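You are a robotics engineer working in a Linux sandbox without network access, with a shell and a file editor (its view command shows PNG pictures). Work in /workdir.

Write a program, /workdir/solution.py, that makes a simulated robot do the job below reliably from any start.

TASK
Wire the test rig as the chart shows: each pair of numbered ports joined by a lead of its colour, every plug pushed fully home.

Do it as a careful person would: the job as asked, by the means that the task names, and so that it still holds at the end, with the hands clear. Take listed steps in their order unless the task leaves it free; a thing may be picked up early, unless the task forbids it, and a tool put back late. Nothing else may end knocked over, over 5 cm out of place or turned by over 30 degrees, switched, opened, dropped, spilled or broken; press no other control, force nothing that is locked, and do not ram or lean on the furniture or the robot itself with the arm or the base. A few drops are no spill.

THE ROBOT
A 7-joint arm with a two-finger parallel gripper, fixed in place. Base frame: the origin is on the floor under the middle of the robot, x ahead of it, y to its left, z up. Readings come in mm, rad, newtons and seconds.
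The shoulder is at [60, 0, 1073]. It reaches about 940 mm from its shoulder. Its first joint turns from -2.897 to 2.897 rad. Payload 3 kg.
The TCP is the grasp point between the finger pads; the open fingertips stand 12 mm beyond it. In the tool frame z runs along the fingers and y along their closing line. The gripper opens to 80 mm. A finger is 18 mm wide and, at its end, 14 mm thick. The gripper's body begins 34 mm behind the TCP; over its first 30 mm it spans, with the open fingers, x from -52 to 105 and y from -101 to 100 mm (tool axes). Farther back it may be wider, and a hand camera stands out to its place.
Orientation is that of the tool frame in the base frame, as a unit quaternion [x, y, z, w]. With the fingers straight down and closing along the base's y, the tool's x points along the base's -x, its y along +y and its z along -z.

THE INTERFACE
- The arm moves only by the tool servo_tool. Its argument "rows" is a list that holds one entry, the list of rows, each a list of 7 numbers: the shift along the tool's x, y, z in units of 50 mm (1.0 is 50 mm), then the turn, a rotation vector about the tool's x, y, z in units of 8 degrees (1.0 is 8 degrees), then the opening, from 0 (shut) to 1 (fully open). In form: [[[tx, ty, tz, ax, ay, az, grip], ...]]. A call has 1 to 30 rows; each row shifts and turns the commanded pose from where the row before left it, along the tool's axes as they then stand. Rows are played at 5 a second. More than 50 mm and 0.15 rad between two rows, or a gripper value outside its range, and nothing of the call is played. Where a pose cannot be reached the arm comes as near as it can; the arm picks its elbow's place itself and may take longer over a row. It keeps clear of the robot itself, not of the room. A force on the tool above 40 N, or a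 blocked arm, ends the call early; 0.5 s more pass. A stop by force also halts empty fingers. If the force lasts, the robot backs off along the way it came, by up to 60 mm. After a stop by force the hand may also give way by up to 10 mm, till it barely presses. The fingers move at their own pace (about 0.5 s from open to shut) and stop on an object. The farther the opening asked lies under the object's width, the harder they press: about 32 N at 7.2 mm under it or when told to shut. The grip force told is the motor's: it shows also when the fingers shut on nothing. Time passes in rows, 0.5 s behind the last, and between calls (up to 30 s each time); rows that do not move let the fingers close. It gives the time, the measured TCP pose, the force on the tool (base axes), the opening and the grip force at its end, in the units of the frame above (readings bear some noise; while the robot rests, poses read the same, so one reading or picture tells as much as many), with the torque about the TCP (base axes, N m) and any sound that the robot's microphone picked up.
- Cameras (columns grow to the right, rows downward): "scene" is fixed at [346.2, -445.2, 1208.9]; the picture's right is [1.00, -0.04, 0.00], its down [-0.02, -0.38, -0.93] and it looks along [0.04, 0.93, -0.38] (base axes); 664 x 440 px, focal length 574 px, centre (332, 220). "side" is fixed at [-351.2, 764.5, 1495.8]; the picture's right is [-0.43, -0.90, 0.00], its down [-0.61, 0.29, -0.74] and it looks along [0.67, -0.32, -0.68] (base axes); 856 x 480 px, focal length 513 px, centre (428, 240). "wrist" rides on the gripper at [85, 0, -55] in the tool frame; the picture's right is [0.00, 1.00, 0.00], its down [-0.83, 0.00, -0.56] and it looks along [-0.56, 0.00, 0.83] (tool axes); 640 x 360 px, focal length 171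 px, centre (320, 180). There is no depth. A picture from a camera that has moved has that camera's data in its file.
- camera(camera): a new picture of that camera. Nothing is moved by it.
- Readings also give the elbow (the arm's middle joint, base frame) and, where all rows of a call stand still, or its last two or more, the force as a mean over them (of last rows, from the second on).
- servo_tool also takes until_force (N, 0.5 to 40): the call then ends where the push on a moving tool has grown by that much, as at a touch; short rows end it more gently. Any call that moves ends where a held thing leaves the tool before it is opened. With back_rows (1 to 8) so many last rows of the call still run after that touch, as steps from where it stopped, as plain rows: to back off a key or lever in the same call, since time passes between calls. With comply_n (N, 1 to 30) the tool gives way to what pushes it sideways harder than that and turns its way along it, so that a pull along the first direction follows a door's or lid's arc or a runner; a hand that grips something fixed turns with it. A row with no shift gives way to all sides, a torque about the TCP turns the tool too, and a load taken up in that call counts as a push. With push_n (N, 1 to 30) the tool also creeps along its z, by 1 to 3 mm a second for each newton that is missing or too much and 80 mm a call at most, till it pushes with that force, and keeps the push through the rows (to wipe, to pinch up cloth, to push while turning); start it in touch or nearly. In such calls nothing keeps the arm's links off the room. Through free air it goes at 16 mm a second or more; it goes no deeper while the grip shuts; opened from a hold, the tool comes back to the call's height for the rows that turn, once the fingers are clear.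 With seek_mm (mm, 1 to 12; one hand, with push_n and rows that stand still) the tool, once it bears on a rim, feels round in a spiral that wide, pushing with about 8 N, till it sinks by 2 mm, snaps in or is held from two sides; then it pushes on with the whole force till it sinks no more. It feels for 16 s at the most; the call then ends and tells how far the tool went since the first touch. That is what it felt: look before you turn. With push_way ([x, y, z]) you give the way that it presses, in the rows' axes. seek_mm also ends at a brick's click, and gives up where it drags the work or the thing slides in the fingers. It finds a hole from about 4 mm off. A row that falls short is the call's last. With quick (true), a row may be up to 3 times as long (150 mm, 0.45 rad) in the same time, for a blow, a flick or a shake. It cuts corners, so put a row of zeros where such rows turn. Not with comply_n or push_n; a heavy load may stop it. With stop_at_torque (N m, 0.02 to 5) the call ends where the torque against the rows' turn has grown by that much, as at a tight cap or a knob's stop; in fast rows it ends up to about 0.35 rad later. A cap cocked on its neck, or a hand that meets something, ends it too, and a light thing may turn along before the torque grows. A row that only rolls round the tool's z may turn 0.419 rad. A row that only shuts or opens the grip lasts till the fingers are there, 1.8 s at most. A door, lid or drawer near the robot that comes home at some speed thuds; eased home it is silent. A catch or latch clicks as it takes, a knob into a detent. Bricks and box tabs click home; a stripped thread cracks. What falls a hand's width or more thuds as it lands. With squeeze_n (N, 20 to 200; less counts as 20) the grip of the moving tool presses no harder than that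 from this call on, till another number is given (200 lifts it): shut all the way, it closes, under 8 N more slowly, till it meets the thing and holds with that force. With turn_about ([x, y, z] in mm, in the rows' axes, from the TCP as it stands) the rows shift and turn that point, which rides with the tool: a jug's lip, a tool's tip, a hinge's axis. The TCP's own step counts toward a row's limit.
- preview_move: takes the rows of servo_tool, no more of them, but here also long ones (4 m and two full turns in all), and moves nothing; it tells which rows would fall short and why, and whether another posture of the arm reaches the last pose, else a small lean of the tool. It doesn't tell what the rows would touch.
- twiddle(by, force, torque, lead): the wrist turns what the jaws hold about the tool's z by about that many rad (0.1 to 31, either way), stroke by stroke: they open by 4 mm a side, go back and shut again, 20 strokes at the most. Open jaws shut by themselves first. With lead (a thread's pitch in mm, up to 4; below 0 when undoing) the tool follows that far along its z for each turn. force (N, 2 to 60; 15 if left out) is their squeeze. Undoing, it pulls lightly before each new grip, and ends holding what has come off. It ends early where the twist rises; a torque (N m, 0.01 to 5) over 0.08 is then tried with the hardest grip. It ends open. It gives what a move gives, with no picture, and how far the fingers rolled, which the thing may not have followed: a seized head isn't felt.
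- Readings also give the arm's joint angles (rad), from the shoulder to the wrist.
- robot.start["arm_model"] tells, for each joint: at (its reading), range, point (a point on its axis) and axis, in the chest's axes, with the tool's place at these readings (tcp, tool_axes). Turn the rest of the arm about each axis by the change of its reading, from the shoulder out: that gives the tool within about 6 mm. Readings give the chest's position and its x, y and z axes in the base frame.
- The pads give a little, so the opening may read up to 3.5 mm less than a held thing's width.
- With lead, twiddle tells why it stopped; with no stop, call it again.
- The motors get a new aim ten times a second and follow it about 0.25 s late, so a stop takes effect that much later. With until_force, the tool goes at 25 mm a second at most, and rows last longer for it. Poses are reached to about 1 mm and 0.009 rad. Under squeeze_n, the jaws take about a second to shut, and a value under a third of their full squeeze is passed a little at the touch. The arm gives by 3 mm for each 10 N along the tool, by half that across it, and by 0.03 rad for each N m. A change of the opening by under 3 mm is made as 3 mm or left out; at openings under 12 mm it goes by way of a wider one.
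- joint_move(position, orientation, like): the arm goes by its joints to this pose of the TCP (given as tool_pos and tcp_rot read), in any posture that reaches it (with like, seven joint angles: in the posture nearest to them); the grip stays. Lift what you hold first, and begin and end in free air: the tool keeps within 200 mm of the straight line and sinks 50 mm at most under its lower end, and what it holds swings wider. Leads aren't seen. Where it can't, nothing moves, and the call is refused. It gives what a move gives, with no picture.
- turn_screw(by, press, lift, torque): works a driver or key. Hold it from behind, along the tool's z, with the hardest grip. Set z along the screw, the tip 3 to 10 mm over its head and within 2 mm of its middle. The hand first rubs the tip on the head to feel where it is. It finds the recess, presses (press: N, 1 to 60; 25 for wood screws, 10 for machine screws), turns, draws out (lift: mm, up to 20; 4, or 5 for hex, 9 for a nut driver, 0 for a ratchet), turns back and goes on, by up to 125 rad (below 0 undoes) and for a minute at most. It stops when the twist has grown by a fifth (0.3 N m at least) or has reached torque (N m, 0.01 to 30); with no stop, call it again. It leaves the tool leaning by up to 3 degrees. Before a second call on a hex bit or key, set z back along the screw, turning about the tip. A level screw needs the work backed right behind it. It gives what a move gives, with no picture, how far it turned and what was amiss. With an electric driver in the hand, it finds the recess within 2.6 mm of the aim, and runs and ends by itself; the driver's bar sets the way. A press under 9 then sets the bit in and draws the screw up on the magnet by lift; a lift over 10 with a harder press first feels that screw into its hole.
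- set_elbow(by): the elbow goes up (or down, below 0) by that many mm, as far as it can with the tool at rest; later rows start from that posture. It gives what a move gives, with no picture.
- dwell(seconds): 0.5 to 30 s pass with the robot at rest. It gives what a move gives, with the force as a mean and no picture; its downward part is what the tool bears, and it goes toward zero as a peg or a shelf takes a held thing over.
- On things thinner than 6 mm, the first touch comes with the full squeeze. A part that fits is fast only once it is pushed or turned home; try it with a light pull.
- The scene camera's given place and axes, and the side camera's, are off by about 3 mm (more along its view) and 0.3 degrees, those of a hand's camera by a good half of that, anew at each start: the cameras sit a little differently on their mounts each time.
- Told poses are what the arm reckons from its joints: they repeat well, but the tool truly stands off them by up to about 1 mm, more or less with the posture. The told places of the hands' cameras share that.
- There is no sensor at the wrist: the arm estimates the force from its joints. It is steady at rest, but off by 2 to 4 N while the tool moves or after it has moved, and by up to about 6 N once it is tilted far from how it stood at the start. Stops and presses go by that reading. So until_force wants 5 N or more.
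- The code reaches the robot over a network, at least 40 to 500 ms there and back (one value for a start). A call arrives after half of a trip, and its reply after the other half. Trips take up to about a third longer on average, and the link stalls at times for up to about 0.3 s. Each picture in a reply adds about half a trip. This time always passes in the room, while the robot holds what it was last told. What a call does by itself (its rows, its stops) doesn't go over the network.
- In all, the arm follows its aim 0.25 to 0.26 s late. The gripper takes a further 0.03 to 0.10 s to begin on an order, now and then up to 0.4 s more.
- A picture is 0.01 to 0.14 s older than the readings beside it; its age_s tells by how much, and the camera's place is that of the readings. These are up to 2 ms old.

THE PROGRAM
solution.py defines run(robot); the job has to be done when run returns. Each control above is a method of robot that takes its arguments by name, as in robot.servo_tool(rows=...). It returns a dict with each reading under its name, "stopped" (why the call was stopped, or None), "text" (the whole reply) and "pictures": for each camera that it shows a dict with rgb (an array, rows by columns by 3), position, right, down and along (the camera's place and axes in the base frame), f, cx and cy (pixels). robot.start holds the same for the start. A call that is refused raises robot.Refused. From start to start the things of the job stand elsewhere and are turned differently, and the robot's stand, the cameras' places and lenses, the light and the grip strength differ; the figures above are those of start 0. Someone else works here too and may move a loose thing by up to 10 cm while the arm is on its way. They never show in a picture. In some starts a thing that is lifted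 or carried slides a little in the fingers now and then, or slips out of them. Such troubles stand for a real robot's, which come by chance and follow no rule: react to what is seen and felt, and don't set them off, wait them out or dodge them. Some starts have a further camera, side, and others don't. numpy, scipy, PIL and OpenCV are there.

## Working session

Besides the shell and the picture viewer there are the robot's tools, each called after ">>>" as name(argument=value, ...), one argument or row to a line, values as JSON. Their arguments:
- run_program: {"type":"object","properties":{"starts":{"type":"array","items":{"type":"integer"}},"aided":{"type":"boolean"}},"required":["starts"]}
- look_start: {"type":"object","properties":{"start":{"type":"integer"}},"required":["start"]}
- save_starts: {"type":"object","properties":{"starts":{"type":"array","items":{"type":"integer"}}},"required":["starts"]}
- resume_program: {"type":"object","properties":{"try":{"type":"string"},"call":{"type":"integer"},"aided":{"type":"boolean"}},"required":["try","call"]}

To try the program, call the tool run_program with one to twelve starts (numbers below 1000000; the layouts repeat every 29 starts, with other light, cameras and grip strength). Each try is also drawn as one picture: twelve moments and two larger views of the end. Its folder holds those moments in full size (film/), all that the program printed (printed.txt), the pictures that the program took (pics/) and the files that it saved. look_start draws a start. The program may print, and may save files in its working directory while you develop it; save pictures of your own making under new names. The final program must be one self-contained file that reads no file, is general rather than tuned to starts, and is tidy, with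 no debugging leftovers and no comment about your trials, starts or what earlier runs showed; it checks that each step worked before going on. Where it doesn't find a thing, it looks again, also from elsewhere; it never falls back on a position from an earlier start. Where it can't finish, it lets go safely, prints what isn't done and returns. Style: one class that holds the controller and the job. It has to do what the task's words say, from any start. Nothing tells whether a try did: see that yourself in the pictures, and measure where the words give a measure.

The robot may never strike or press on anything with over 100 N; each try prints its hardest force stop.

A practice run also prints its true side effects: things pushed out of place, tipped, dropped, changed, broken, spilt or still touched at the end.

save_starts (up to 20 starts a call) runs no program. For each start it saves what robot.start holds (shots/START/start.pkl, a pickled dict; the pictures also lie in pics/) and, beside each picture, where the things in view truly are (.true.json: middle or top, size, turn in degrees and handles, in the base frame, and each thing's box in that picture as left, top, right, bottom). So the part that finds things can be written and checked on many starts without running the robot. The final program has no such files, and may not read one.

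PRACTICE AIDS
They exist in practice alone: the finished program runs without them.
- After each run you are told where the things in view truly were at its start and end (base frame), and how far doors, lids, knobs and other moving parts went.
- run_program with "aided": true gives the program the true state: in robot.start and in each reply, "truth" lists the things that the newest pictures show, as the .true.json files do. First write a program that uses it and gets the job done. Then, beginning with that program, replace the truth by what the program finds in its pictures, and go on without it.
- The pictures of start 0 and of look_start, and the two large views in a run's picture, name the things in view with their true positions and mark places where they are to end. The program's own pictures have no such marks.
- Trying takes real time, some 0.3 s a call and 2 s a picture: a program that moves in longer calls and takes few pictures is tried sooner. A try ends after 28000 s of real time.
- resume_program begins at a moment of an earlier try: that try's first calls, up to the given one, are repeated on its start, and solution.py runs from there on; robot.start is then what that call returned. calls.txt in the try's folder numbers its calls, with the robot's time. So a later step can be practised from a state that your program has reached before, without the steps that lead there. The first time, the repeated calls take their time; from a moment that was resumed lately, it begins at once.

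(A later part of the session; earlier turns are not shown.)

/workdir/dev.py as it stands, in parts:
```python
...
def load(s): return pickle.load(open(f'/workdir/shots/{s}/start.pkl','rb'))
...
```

View /workdir/v/final_check_0.png

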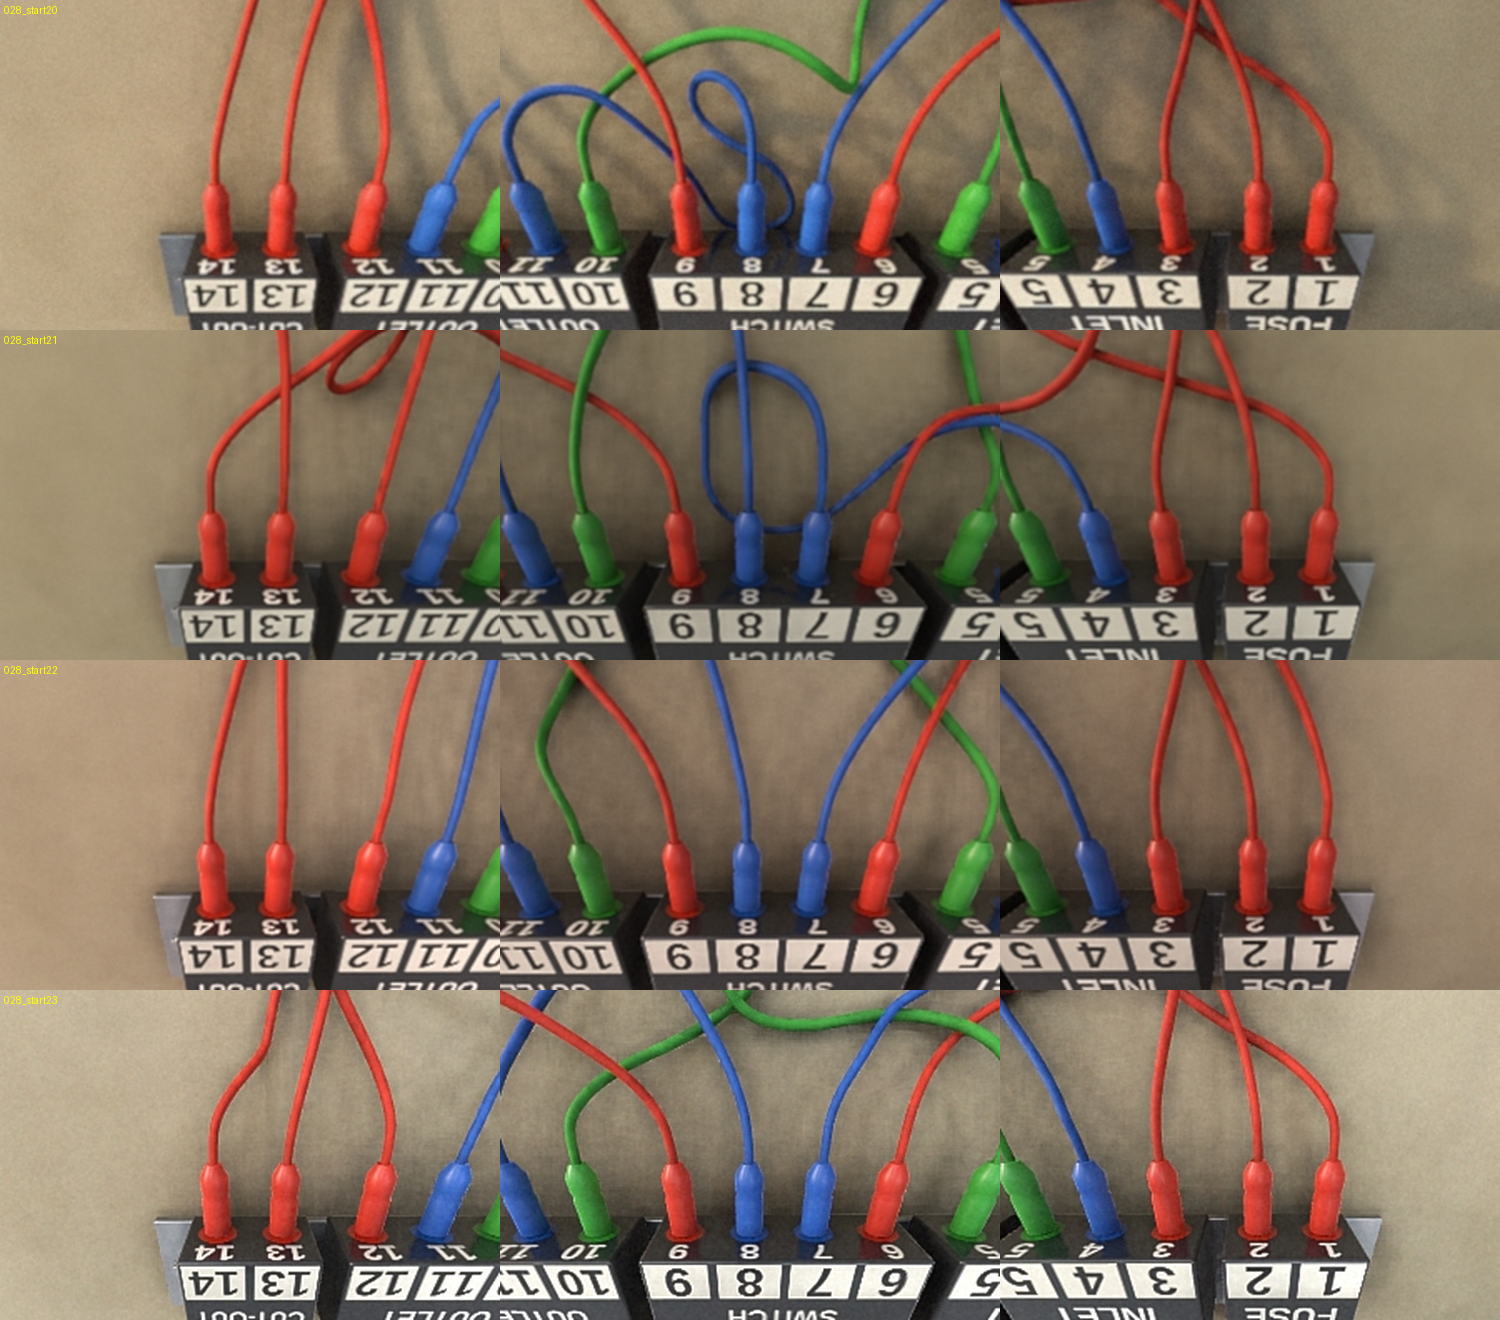

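View /workdir/v/final_check_1.png

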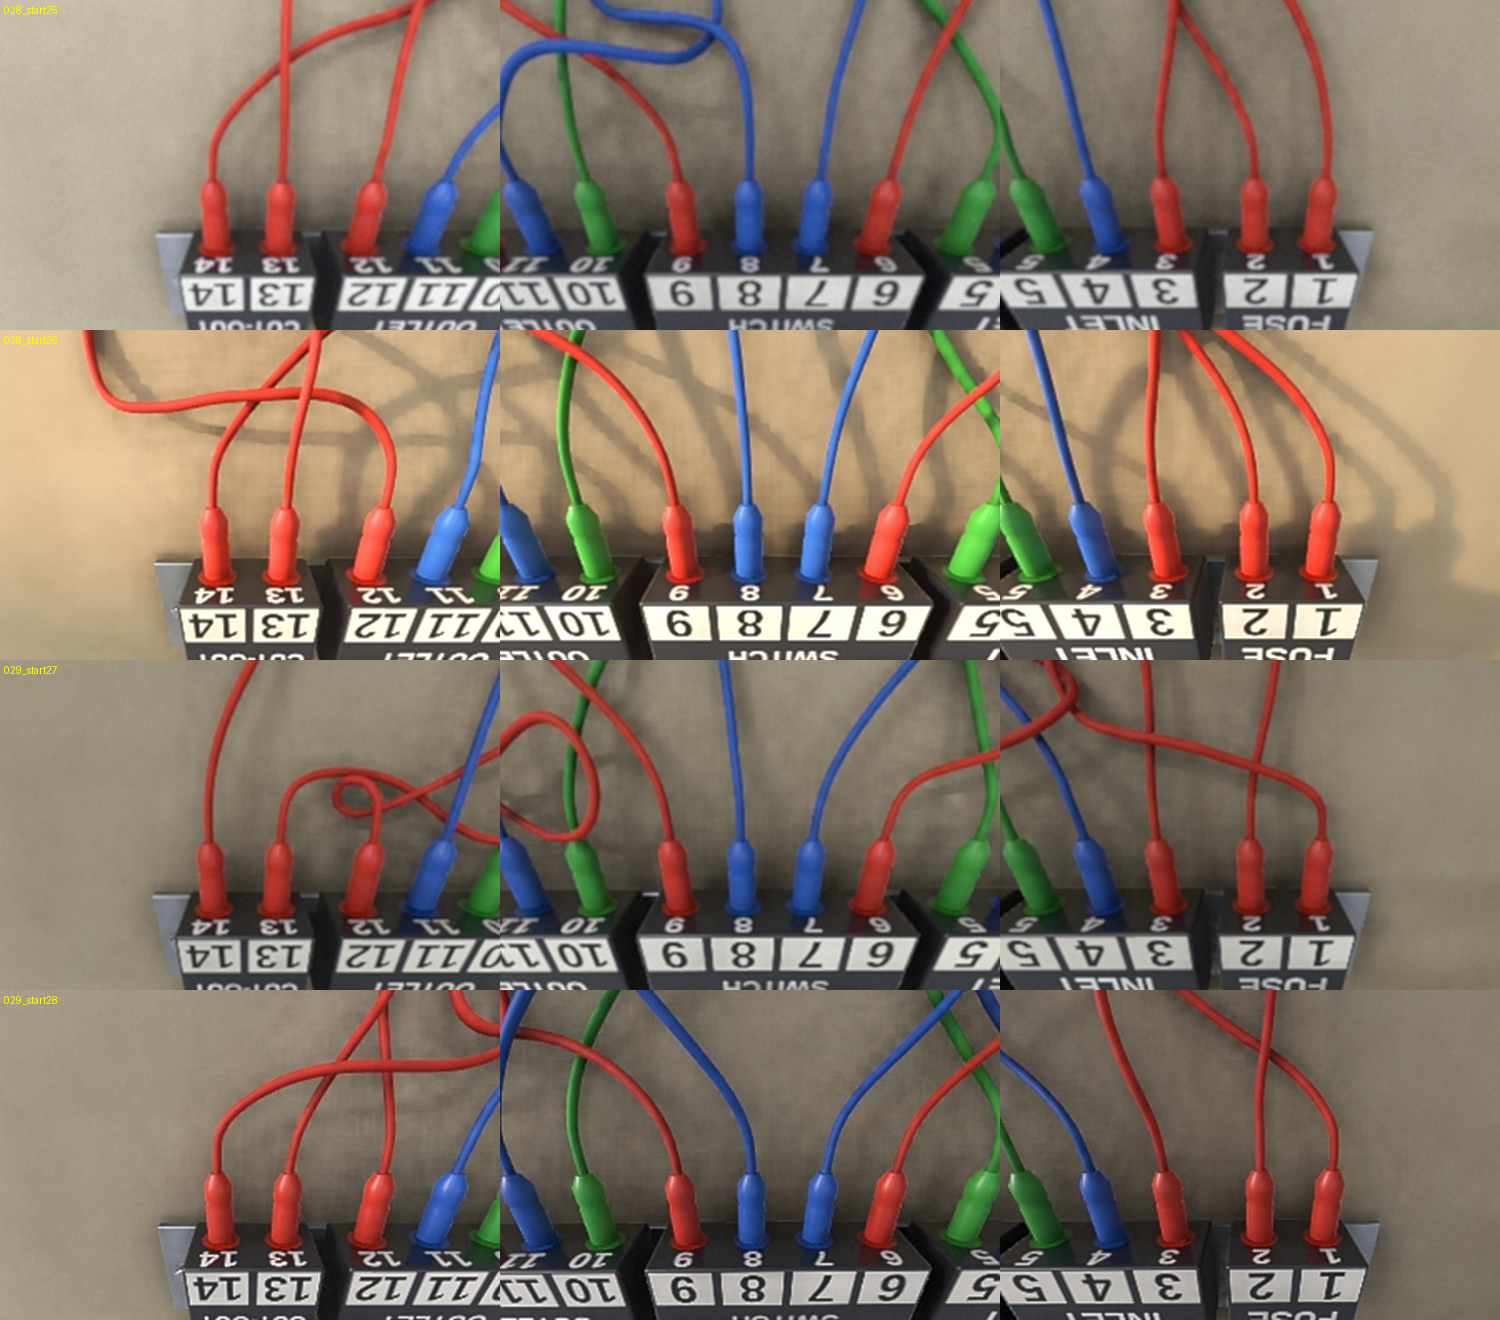

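View /workdir/v/final_check_2.png

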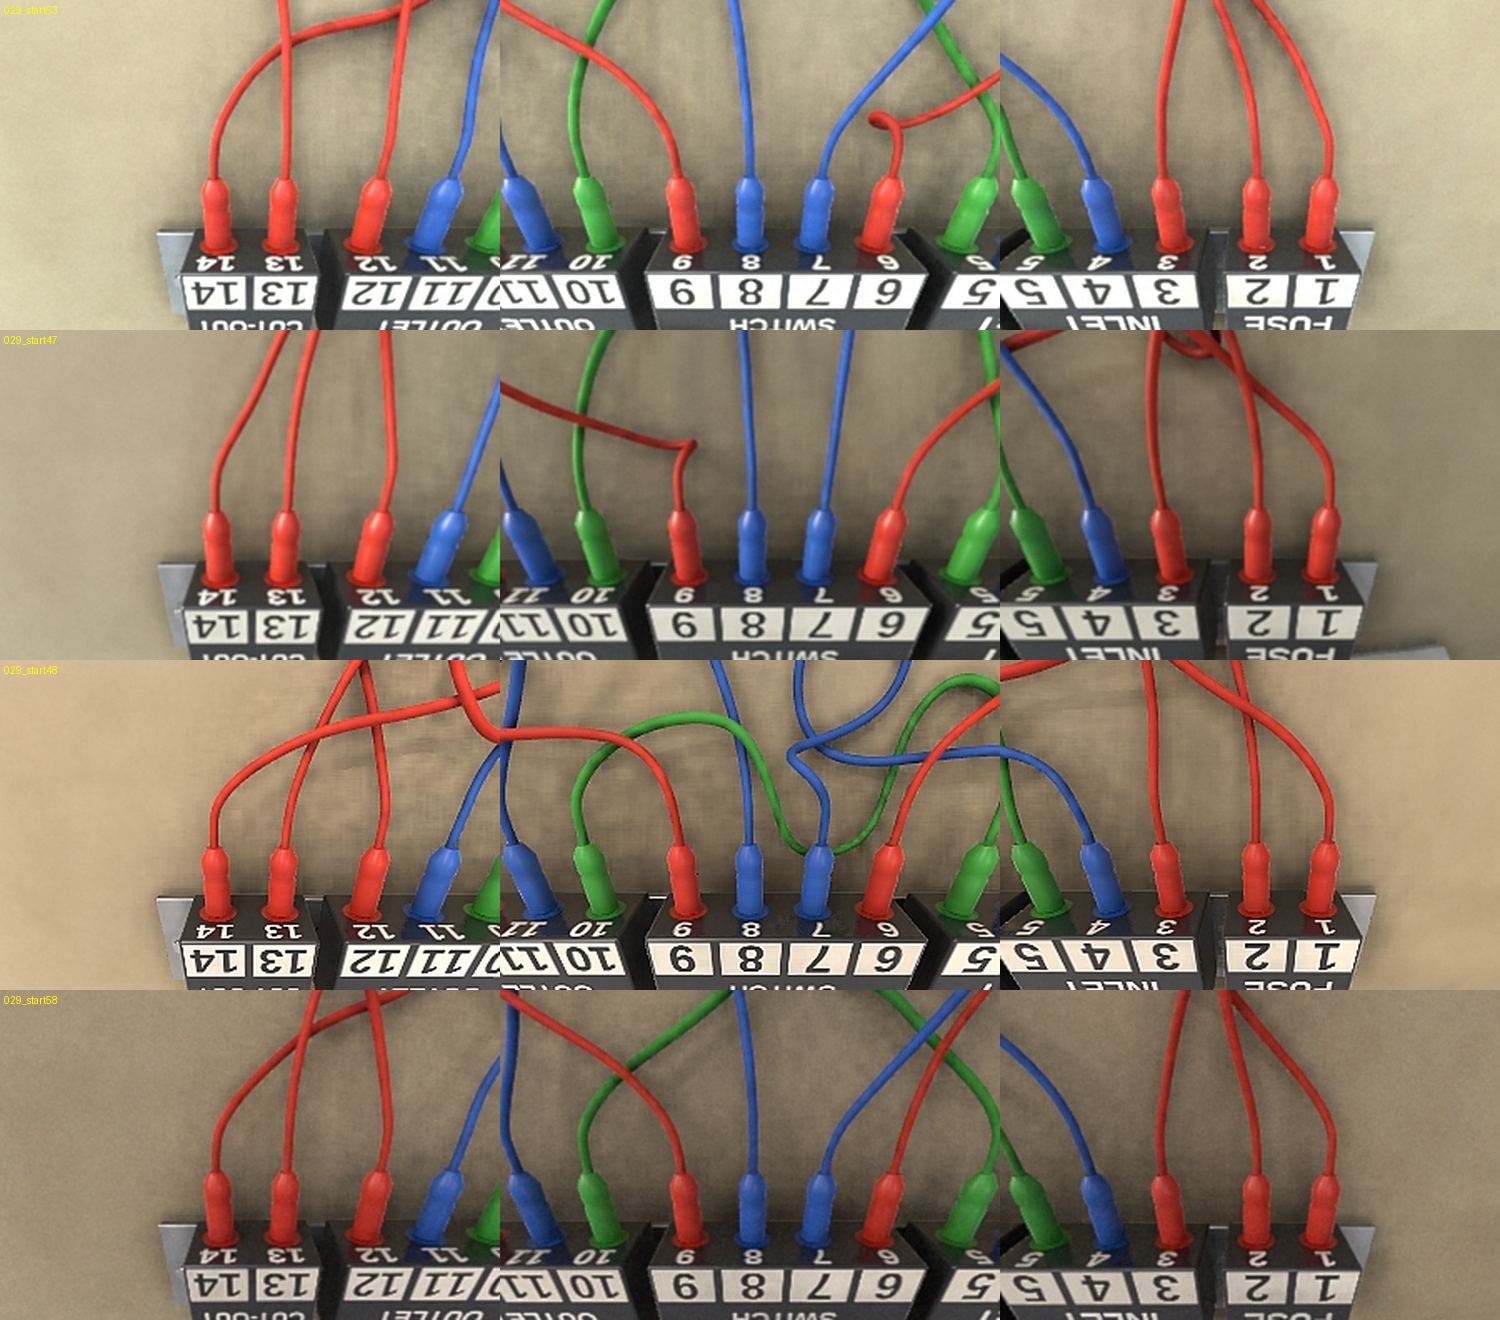

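```bash
cd /workdir && python - <<'E'
import glob
from PIL import Image, ImageDraw
runs=['027_start%d'%s for s in (39,41,43,44,45,46)]
sheet=Image.new('RGB',(1260,6*200))
for r,name in enumerate(runs):
    fs=sorted(glob.glob('runs/%s/pics/*_wrist.png'%name))[-5:]
    for c,f in enumerate((fs[4],fs[2],fs[0])):
        im=Image.open(f).convert('RGB').crop((170,75,470,218)).resize((420,200),Image.LANCZOS)
        sheet.paste(im,(c*420,r*200))
    ImageDraw.Draw(sheet).text((4,r*200+4),name,fill=(255,255,0))
sheet.save('v/final_check_3.png')
E
head -12 runs/028_start23/calls.txt | cut -c1-260; echo; for d in runs/027_* runs/028_* runs/029_*; do echo $d $(wc -l < $d/calls.txt) thud:$(grep -ci thud $d/calls.txt) slip:$(grep -ciE "slip|left the|leaves" $d/calls.txt) $(md5sum < $d/solution.py | cut -c1-8); done; sed -n 905,1060p solution.py
```

```text
1 1.9 s servo_tool
2 1.9 s camera
3 3.5 s servo_tool
4 3.6 s camera
5 5.7 s servo_tool
6 5.8 s camera
7 8.1 s servo_tool
8 8.2 s camera
9 9.7 s servo_tool
10 9.8 s camera
11 11.2 s servo_tool
12 11.3 s camera

runs/027_start39 398 thud:0 slip:0 be46037a
runs/027_start41 408 thud:0 slip:0 be46037a
runs/027_start43 479 thud:0 slip:0 be46037a
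runs/027_start44 405 thud:0 slip:0 be46037a
runs/027_start45 423 thud:0 slip:0 be46037a
runs/027_start46 410 thud:0 slip:0 be46037a
runs/028_start20 426 thud:0 slip:0 be46037a
runs/028_start21 404 thud:0 slip:0 be46037a
runs/028_start22 446 thud:0 slip:0 be46037a
runs/028_start23 533 thud:0 slip:0 be46037a
runs/028_start25 522 thud:0 slip:0 be46037a
runs/028_start26 399 thud:0 slip:0 be46037a
runs/029_start27 440 thud:0 slip:0 be46037a
runs/029_start28 439 thud:0 slip:0 be46037a
runs/029_start47 409 thud:0 slip:0 be46037a
runs/029_start48 415 thud:0 slip:0 be46037a
runs/029_start53 405 thud:0 slip:0 be46037a
runs/029_start58 396 thud:0 slip:0 be46037a
                pose = np.r_[on_plug(plug, [x, y, 0]), plug[3] + turn, 0]
                if abs(y) > opening / 2 - (5 if x > FRONT else 9) or self.out_of_reach(self.place(pose[:3])) > 25:
                    continue
                cost = (40 * self.share(taken, pose, xs, opening / 2 + np.arange(-2, 18, 2))
                        + 15 * self.share(cords, pose, xs, np.arange(1, opening / 2, 2))
                        + (opening + abs(y)) / 50 + abs(turn) - 0.6)
                if cost < 3 and self.lowest_grasp(pose)[0] < pose[2] - self.bench + GRIP_DEPTH + 1.5:
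                    yield cost, pose, opening

    # ---------------------------------------------------------------- handling

    def measure(self, plug):
        """Look at a plug closely from two sides, ending above it. Gives the views and its pose."""
        colour, pose, views = plug["colour"], plug["pose"], []
        self.rise()
        self.opening = 30.0
        for _ in range(4):
            left = heading(pose[3] + np.pi / 2)
            aside = 0.0 if views else 65 * left * np.sign(left @ (self.spot(0, 200, 0) - pose[:3]))
            self.move(np.r_[pose[:2], self.bench + CLEAR_HEIGHT] + 25 * heading(pose[3]) + aside,
                      None if views else self.reachable_yaw(pose))
            views.append(self.look())
            seen = [other["pose"] for other in self.plugs_in(views[-1], pose, 32)
                    if other["colour"] == colour and np.linalg.norm(other["pose"][:2] - pose[:2]) < 16]
            if not seen:
                break
            before, pose = pose, min(seen, key=lambda other: np.linalg.norm(other[:2] - pose[:2]))
            if abs(wrap(pose[3] - before[3])) > 0.5:
                views = []
            elif len(views) == 2:
                pose = np.r_[(pose[:3] + before[:3]) / 2, pose[3:]]
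                pose = max((fit_plug(views, colour, pose + [0, 0, lift, 0, 0], (6, 6, 6, 0.3, 0.2)) for lift in (0, 5)),
                           key=lambda fit: sum(shape_score(view, colour, fit)[0] for view in views))
                pose[2] = max(pose[2] - 0.7, self.bench + PLUG_RADIUS)
                return views, pose
        return [], None

    def pick(self, plug):
        """Take a plug by its body, pin forward, and lift it off the bench."""
        views, pose = self.measure(plug)
        if pose is None:
            return False
        hemmed = self.clutter(views[-1], pose, np.arange(-11, 12, 1), np.arange(7, 27, 1))
        height, roll = self.lowest_grasp(pose)
        if height > pose[2] - self.bench + GRIP_DEPTH + 2.5:
            return False
        self.opening = 19.0 if hemmed > 0.03 else 22.0
        if not self.close_on(np.r_[pose[:2], self.bench + height], pose[3], roll):
            return False
        self.held = np.array([0, 0, pose[2] - self.position[2], 0, pose[4]])
        if self.holds_plug() and self.shift(30 * UP, step=5, until_force=9) and self.holds_plug():
            return True
        self.let_go()
        return False

    def close_on(self, target, yaw, roll=0.0):
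        """Lower the open fingers to target, feeling for the last stretch, and shut them."""
        yaw = self.angles[0] + wrap(yaw - self.angles[0])
        if not self.follow([(target + rise * UP, (yaw, 0, roll)) for rise in (55, 22)], step=16):
            return False
        if not self.move(target, yaw, 0, roll, step=2, until_force=7):
            if self.position[2] > target[2] + 5:
                return False
            self.shift(1.2 * UP)
        self.grip(0.0)
        return True

    def lift_clear(self, guarded):
        """Lift the held lead till it hangs free above the landing place; guarded, feel for snags."""
        along, out = self.place(self.aim)
        top = self.spot(np.clip(along, -300, 300), np.clip(out, 130, self.edge - 110), HANG_HEIGHT)
        options = dict(step=20, until_force=10) if guarded else dict(step=24)
        bearing = np.arctan2(top[1], top[0] - SHOULDER[0])
        easy = np.clip(self.angles[0], bearing - 1.1, bearing + 2.7)
        legs = ((0.5 * (self.aim + top), easy, options), (top, easy, options),
                (self.spot(self.landing[0], self.landing[1] - 40, HANG_HEIGHT), self.facing, dict(step=24)))
        for (position, yaw, options), slack in zip(legs, (0.15, 0.8, 0.3)):
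            if not self.move(position, yaw, **options):
                return False
            self.raise_elbow(slack)
        return True

    def lay_out(self, port):
        """Set the far plug of the hanging lead down, and lay its cord toward the port."""
        level = (self.facing, 0, 0)
        return self.holds_plug() and self.follow(
            [(self.aim - 55 * UP, level), (self.spot(PORTS[port], 14, 92), level)], step=18)

    def held_pose(self, colour):
        """The pose of the plug in the fingers, in the hand's axes; None if none is seen there.

        The hand is to be just above the rig, whose dark top then makes the background."""
        view = self.look()
        view.update(origin=(view["origin"] - self.position) @ self.hand, axes=self.hand.T @ view["axes"])

        def beyond_pads(local):
            return (local[:, 0] < -10) | (np.abs(local[:, 1]) < 4.2)

        def change(pose):
            return np.linalg.norm((pose - self.held) / [2.5, np.inf, 2.0, np.inf, 0.1])

        guesses = [self.held + [x, 0, z, 0, rise]
                   for x, z, rise in grid([-8, -4, 0, 4, 8], [-2, 0, 2, 4], np.radians(np.arange(-30, 31, 6)))]
        shifts = grid([-2, 0, 2], [0])
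        guess = max(guesses, key=lambda pose: shape_score(view, colour, pose, shifts).max() - 0.03 * change(pose))
        pose = fit_plug([view], colour, guess, (1.5, 1.5, 2.0, 0.003, 0.15), beyond_pads)
        shape = shape_score(view, colour, pose)[0]
        pose += BLUR_BIAS
        if shape < 0.55:
            return None
        return (pose + self.held) / 2 if change(pose) < 1.4 else pose

    def insert(self, port):
        """Bring the held plug to the port, feel it in and press it home. True if it's left there."""
        snaps = self.snaps
        self.snapped.discard(port)
        for attempt in range(3):
            above = [(self.spot(PORTS[port], out, height), (self.facing, 0, 0)) for out, height in ((14, 92), (12, 76))]
            if not (self.follow(above, step=22) and self.holds_plug()):
                return False
            held = self.held_pose(self.port_colours[port])
            if held is None or not -0.42 < held[4] < 0.22 or not -6 < held[0] < 10:
                return False
            angles = (self.facing, held[4], 0.0)
            tip = on_axis(held, TIP)
            usual = np.median(self.entry_errors[-5:], axis=0) if self.entry_errors else 0.0
            start = self.ports[port] - 5 * self.inward - hand_axes(angles) @ tip + usual
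            if self.follow([(start + 45 * UP, angles), (start, angles)], step=12) and self.holds_plug():
                if np.linalg.norm(self.position - start) > 0.8:
                    self.follow([(start, angles)])
                self.push(9, 5, seek_mm=4 + attempt)
                error = self.position + self.hand @ tip - self.ports[port]
                depth = error @ self.inward
                aside = error - depth * self.inward
                if self.snaps > snaps or (depth > 3 and np.linalg.norm(aside) < 5 and self.holds_plug()):
                    if self.press_and_release(port, snaps, held[4]) or self.settle(port):
                        self.entry_errors.append(aside)
                        self.plugged.add(port)
                    return port in self.plugged
                self.shift(-(max(depth, 0) + 7) * self.inward, step=4)
            self.rise()
        return False

    def press_and_release(self, port, snaps, pitch=0.0):
        """Set the held plug square to its port, press it on, giving way sideways, and let go.

        True if it was heard to snap home since so many snaps had been counted."""
        pin = np.array([TIP - 8, 0, -GRIP_DEPTH])
        for force, lean in ((22, 0.0), (30, -0.02)):
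            if self.snaps == snaps:
                square = (self.facing, pitch + lean, 0.0)
                self.follow([(self.position + (self.hand - hand_axes(square)) @ pin, square)])
            self.push(force, 10, comply_n=2)
            if self.snaps > snaps:
                break
        self.push(4, 5, comply_n=2)
```

View /workdir/v/final_check_3.png

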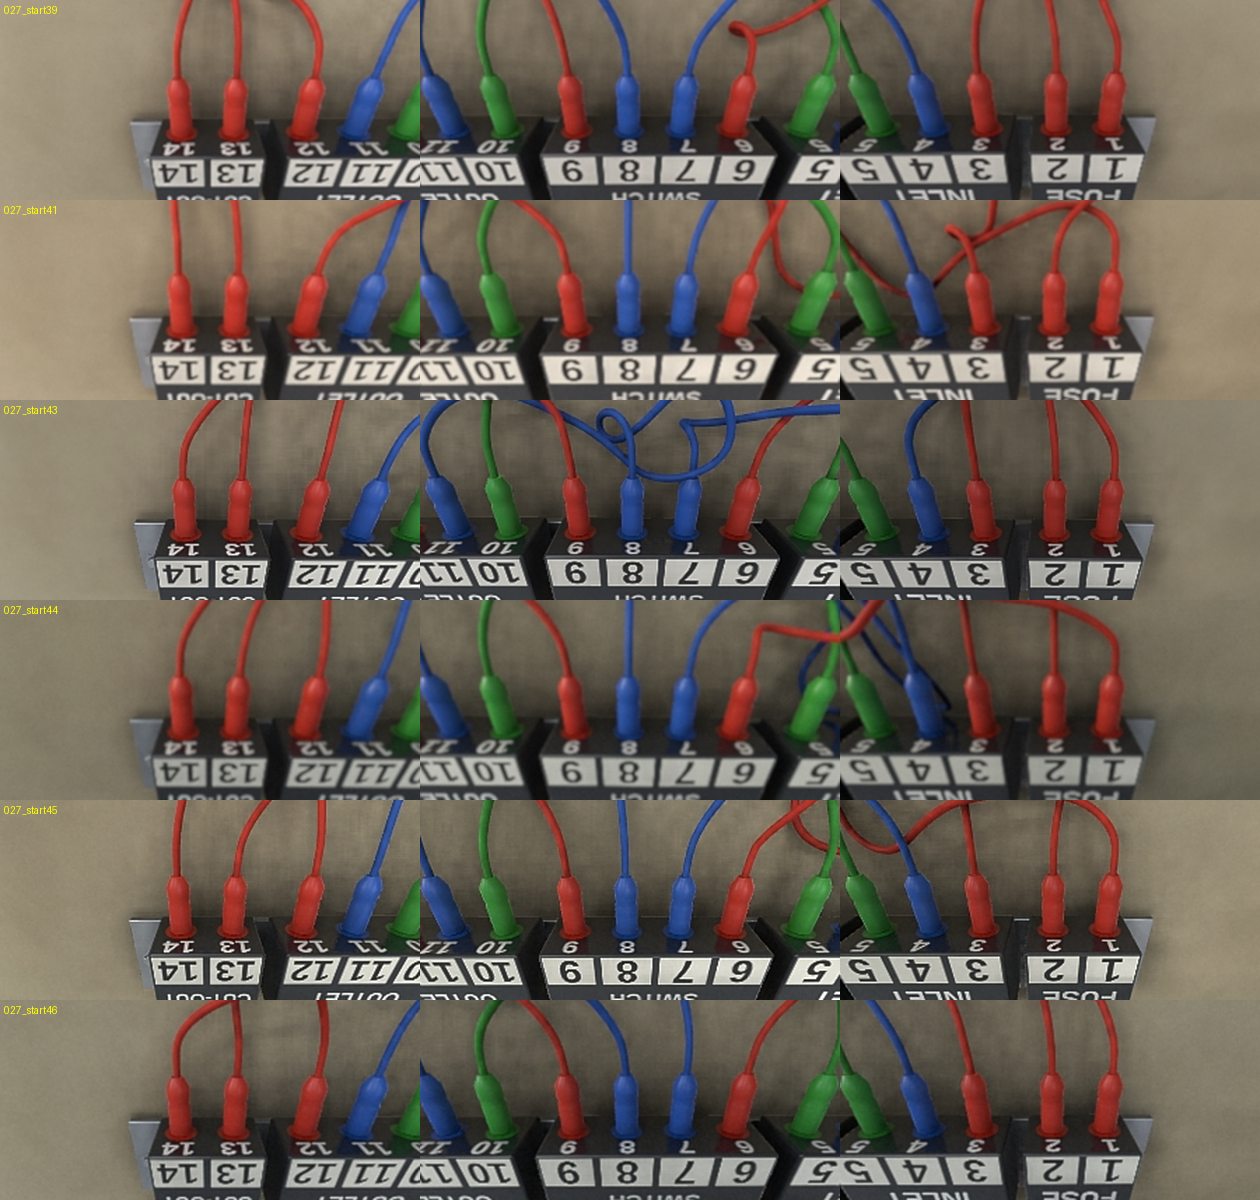

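```bash
cd /workdir && python - <<'E'
import glob,json,os
import numpy as np
for d in ['runs/028_start21','runs/028_start23','runs/028_start25','runs/027_start43']:
    fs=sorted(glob.glob(d+'/pics/*_wrist.json'))
    out=[]
    for f in fs:
        j=json.load(open(f)); p=j['position']
        out.append((int(os.path.basename(f)[:3]),round(p[2])))
    print(d,len(fs)); print(' '.join('%d:%d'%o for o in out))
E
sed -n 1147,1217p solution.py
```

```text
runs/028_start21 92
0:1125 2:1052 4:926 7:870 9:927 11:861 14:927 16:871 20:1034 22:1019 26:983 28:983 30:983 33:983 36:866 38:867 52:869 62:968 65:866 67:866 76:869 90:983 93:984 96:984 98:983 101:866 103:866 117:869 129:968 131:866 133:867 141:869 155:983 157:983 159:983 161:983 164:867 166:866 178:869 187:968 190:867 192:867 199:870 211:982 214:982 217:982 220:983 222:867 224:867 237:869 247:968 249:867 251:866 258:869 271:984 274:983 277:983 279:982 281:866 283:865 294:869 304:968 306:866 308:867 315:868 326:982 328:983 331:983 333:983 335:866 337:866 349:868 361:968 363:867 365:867 373:869 384:984 386:984 389:983 391:983 394:865 396:866 408:869 419:967 421:866 423:866 431:868 441:884 443:883 445:883 447:883 449:883
runs/028_start23 136
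0:1124 2:1051 4:934 7:876 9:932 11:866 14:933 16:876 20:1038 22:1022 26:986 28:986 30:986 34:986 37:936 39:937 41:935 44:868 46:870 62:872 74:970 77:869 79:869 88:871 101:986 103:986 107:986 110:985 113:935 115:936 117:934 120:868 122:869 135:871 146:971 149:870 151:869 159:870 171:985 174:985 177:985 180:986 182:936 184:935 187:935 189:868 191:869 206:872 216:971 219:869 221:869 228:872 239:986 241:985 244:986 247:985 249:935 251:935 253:936 255:868 257:868 270:871 280:970 282:870 284:869 291:870 303:986 306:986 308:986 311:986 313:935 315:935 317:936 319:868 322:868 333:871 343:969 345:869 347:869 354:870 364:986 366:986 369:986 373:986 375:935 377:934 379:935 381:869 383:869 389:924 392:986 396:986 399:986 401:985 403:935 405:935 407:935 422:925 425:986 427:986 430:986 434:985 436:936 438:935 440:936 442:870 444:869 457:871 466:971 468:869 470:869 478:871 488:984 490:985 492:985 495:986 498:935 500:936 502:936 517:926 521:986 523:986 525:986 528:986 530:869 532:870 545:871 554:971 556:869 558:869 565:870 577:885 579:886 581:886 583:885 585:886
runs/028_start25 139
0:1078 2:1051 4:928 7:870 9:926 11:860 14:927 16:870 20:1036 22:1020 26:984 28:985 31:984 33:984 36:934 38:934 41:933 44:867 46:868 61:869 72:970 75:868 77:868 86:870 99:985 102:984 104:983 106:983 109:933 111:934 113:934 116:868 118:868 130:869 140:969 143:868 145:868 153:869 164:984 166:985 169:984 172:984 174:934 176:934 179:935 181:867 183:867 196:871 203:870 215:969 217:868 219:868 227:870 238:985 240:985 242:984 245:984 247:934 249:934 252:934 255:868 257:868 269:870 279:969 281:868 283:868 291:871 303:984 305:984 308:983 310:984 312:934 314:934 316:935 319:866 321:867 327:924 330:984 332:984 334:984 337:984 340:934 342:933 344:934 346:866 348:866 359:870 370:970 372:868 375:867 382:870 393:984 395:984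 397:984 399:984 401:933 403:934 405:933 407:866 409:866 416:923 419:984 422:984 424:984 426:984 428:934 430:934 432:933 434:867 437:867 447:869 456:970 458:869 460:868 467:869 479:984 481:984 483:984 486:984 488:934 490:934 492:933 508:924 511:984 513:984 515:984 519:984 521:867 523:868 535:870 545:970 547:869 549:868 556:870 566:884 568:884 571:884 573:884 575:884
runs/027_start43 118
0:1146 2:1051 4:932 7:874 9:931 11:864 14:931 16:875 20:1037 22:1022 25:985 27:985 29:985 33:984 36:935 38:934 41:934 44:869 46:868 61:871 74:970 77:870 79:869 88:870 100:984 102:985 104:985 107:985 109:935 112:934 114:936 117:868 119:868 132:870 144:970 147:869 149:869 157:871 172:986 175:986 178:985 180:985 182:935 184:935 187:936 189:868 191:869 203:870 213:970 216:868 218:869 225:870 236:985 238:986 240:985 244:986 246:935 248:935 250:935 252:868 254:868 268:871 277:970 280:869 282:868 289:871 303:986 305:986 307:986 310:986 313:934 315:935 317:936 319:869 321:869 334:871 344:971 346:870 348:869 355:871 370:985 372:985 375:985 377:986 380:935 382:935 384:934 386:869 388:869 399:870 408:970 410:868 412:868 420:872 431:985 433:985 436:985 438:985 441:935 443:935 445:935 461:924 464:986 466:985 468:985 471:985 473:869 475:870 489:871 499:969 501:869 503:869 511:871 522:885 524:885 526:885 528:885 530:885
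    def half_wired(self):
        return [port for pair in self.pairs for port in pair if set(pair) & self.plugged == {port}]

    def open_pairs(self):
        return [pair for pair in self.pairs if not set(pair) <= self.plugged]

    def pair_of(self, port):
        return next(pair for pair in self.pairs if port in pair)

    def begin_lead(self):
        """Put one plug of a new lead into a port."""
        self.survey()
        plug, pair = self.choose(GRASP_LIMIT + 3 * self.idle_rounds)
        self.idle_rounds = self.idle_rounds + 1 if plug is None else 0
        if plug is None:
            self.draw_out_lead()
            return
        port, self.landing = self.plan_landing(plug, pair)
        self.loose = [other for other in self.loose if other is not plug and other is not plug["mate"]]
        guarded = any(self.cover(wired, end) > 0 for wired in self.pairs if wired[0] in self.plugged
                      for end in (plug, plug["mate"] or plug))
        if not (self.pick(plug) and self.lift_clear(guarded) and self.lay_out(port) and self.insert(port)):
            self.mishaps.append(plug["pose"])
            self.put_down()

    def finish_lead(self, first):
        """Put the loose plug of the lead in port first into that port's partner."""
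        port = sum(self.pair_of(first)) - first
        for _ in range(3):
            plug = self.find_mate(first)
            if plug is None:
                break
            self.landing = self.place(plug["pose"][:3])
            if self.pick(plug) and self.rise() and self.insert(port):
                return
            self.mishaps.append(plug["pose"])
            self.put_down()
        self.lay_out_anew(first)

    def lay_out_anew(self, first):
        """When a lead's loose plug can't be had, take the lead out again and lay it elsewhere."""
        self.mishaps.append(self.spot(*self.landing, 0))
        self.survey()
        port, self.landing = self.plan_landing(None, self.pair_of(first))
        if not self.unplug(first):
            if not self.settle(first):
                self.plugged.discard(first)
            self.put_down()
        elif not (self.lift_clear(True) and self.lay_out(port) and self.insert(port)):
            self.put_down()

    def draw_out_lead(self):
        """When no plug can be taken for plugging, move a lead to a free part of the bench."""
        holds = [(cost + sum(np.linalg.norm(pose[:2] - place[:2]) < 20 for place in self.mishaps), pose, opening)
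                 for cost, pose, opening in (*self.cord_holds(), *self.end_holds())]
        if not holds:
            return
        _, pose, self.opening = min(holds, key=lambda hold: hold[0])
        self.mishaps.append(pose)
        places = grid(np.arange(-340, 341, 10), np.arange(110, self.edge - 80, 10))
        worth = ndi.uniform_filter(self.room(None), (120, 1))[cell(places)] - self.out_of_reach(places)
        along, out = self.landing = places[worth.argmax()]
        sweep = np.copysign(80, along)
        release = CLEAR_HEIGHT if pose[2] < self.bench + PLUG_RADIUS / 2 else 30
        self.move(np.r_[pose[:2], self.bench + CLEAR_HEIGHT], self.reachable_yaw(pose))
        target = np.r_[pose[:2], max(pose[2] + GRIP_DEPTH, self.bench + PINCH_HEIGHT)]
        if (self.close_on(target, pose[3]) and self.holds_something() and self.lift_clear(True)
                and self.move(self.spot(along + sweep, out, 250), step=24)
                and self.move(self.spot(along - sweep, out, release), step=15)):
            self.let_go()
        self.put_down()
```

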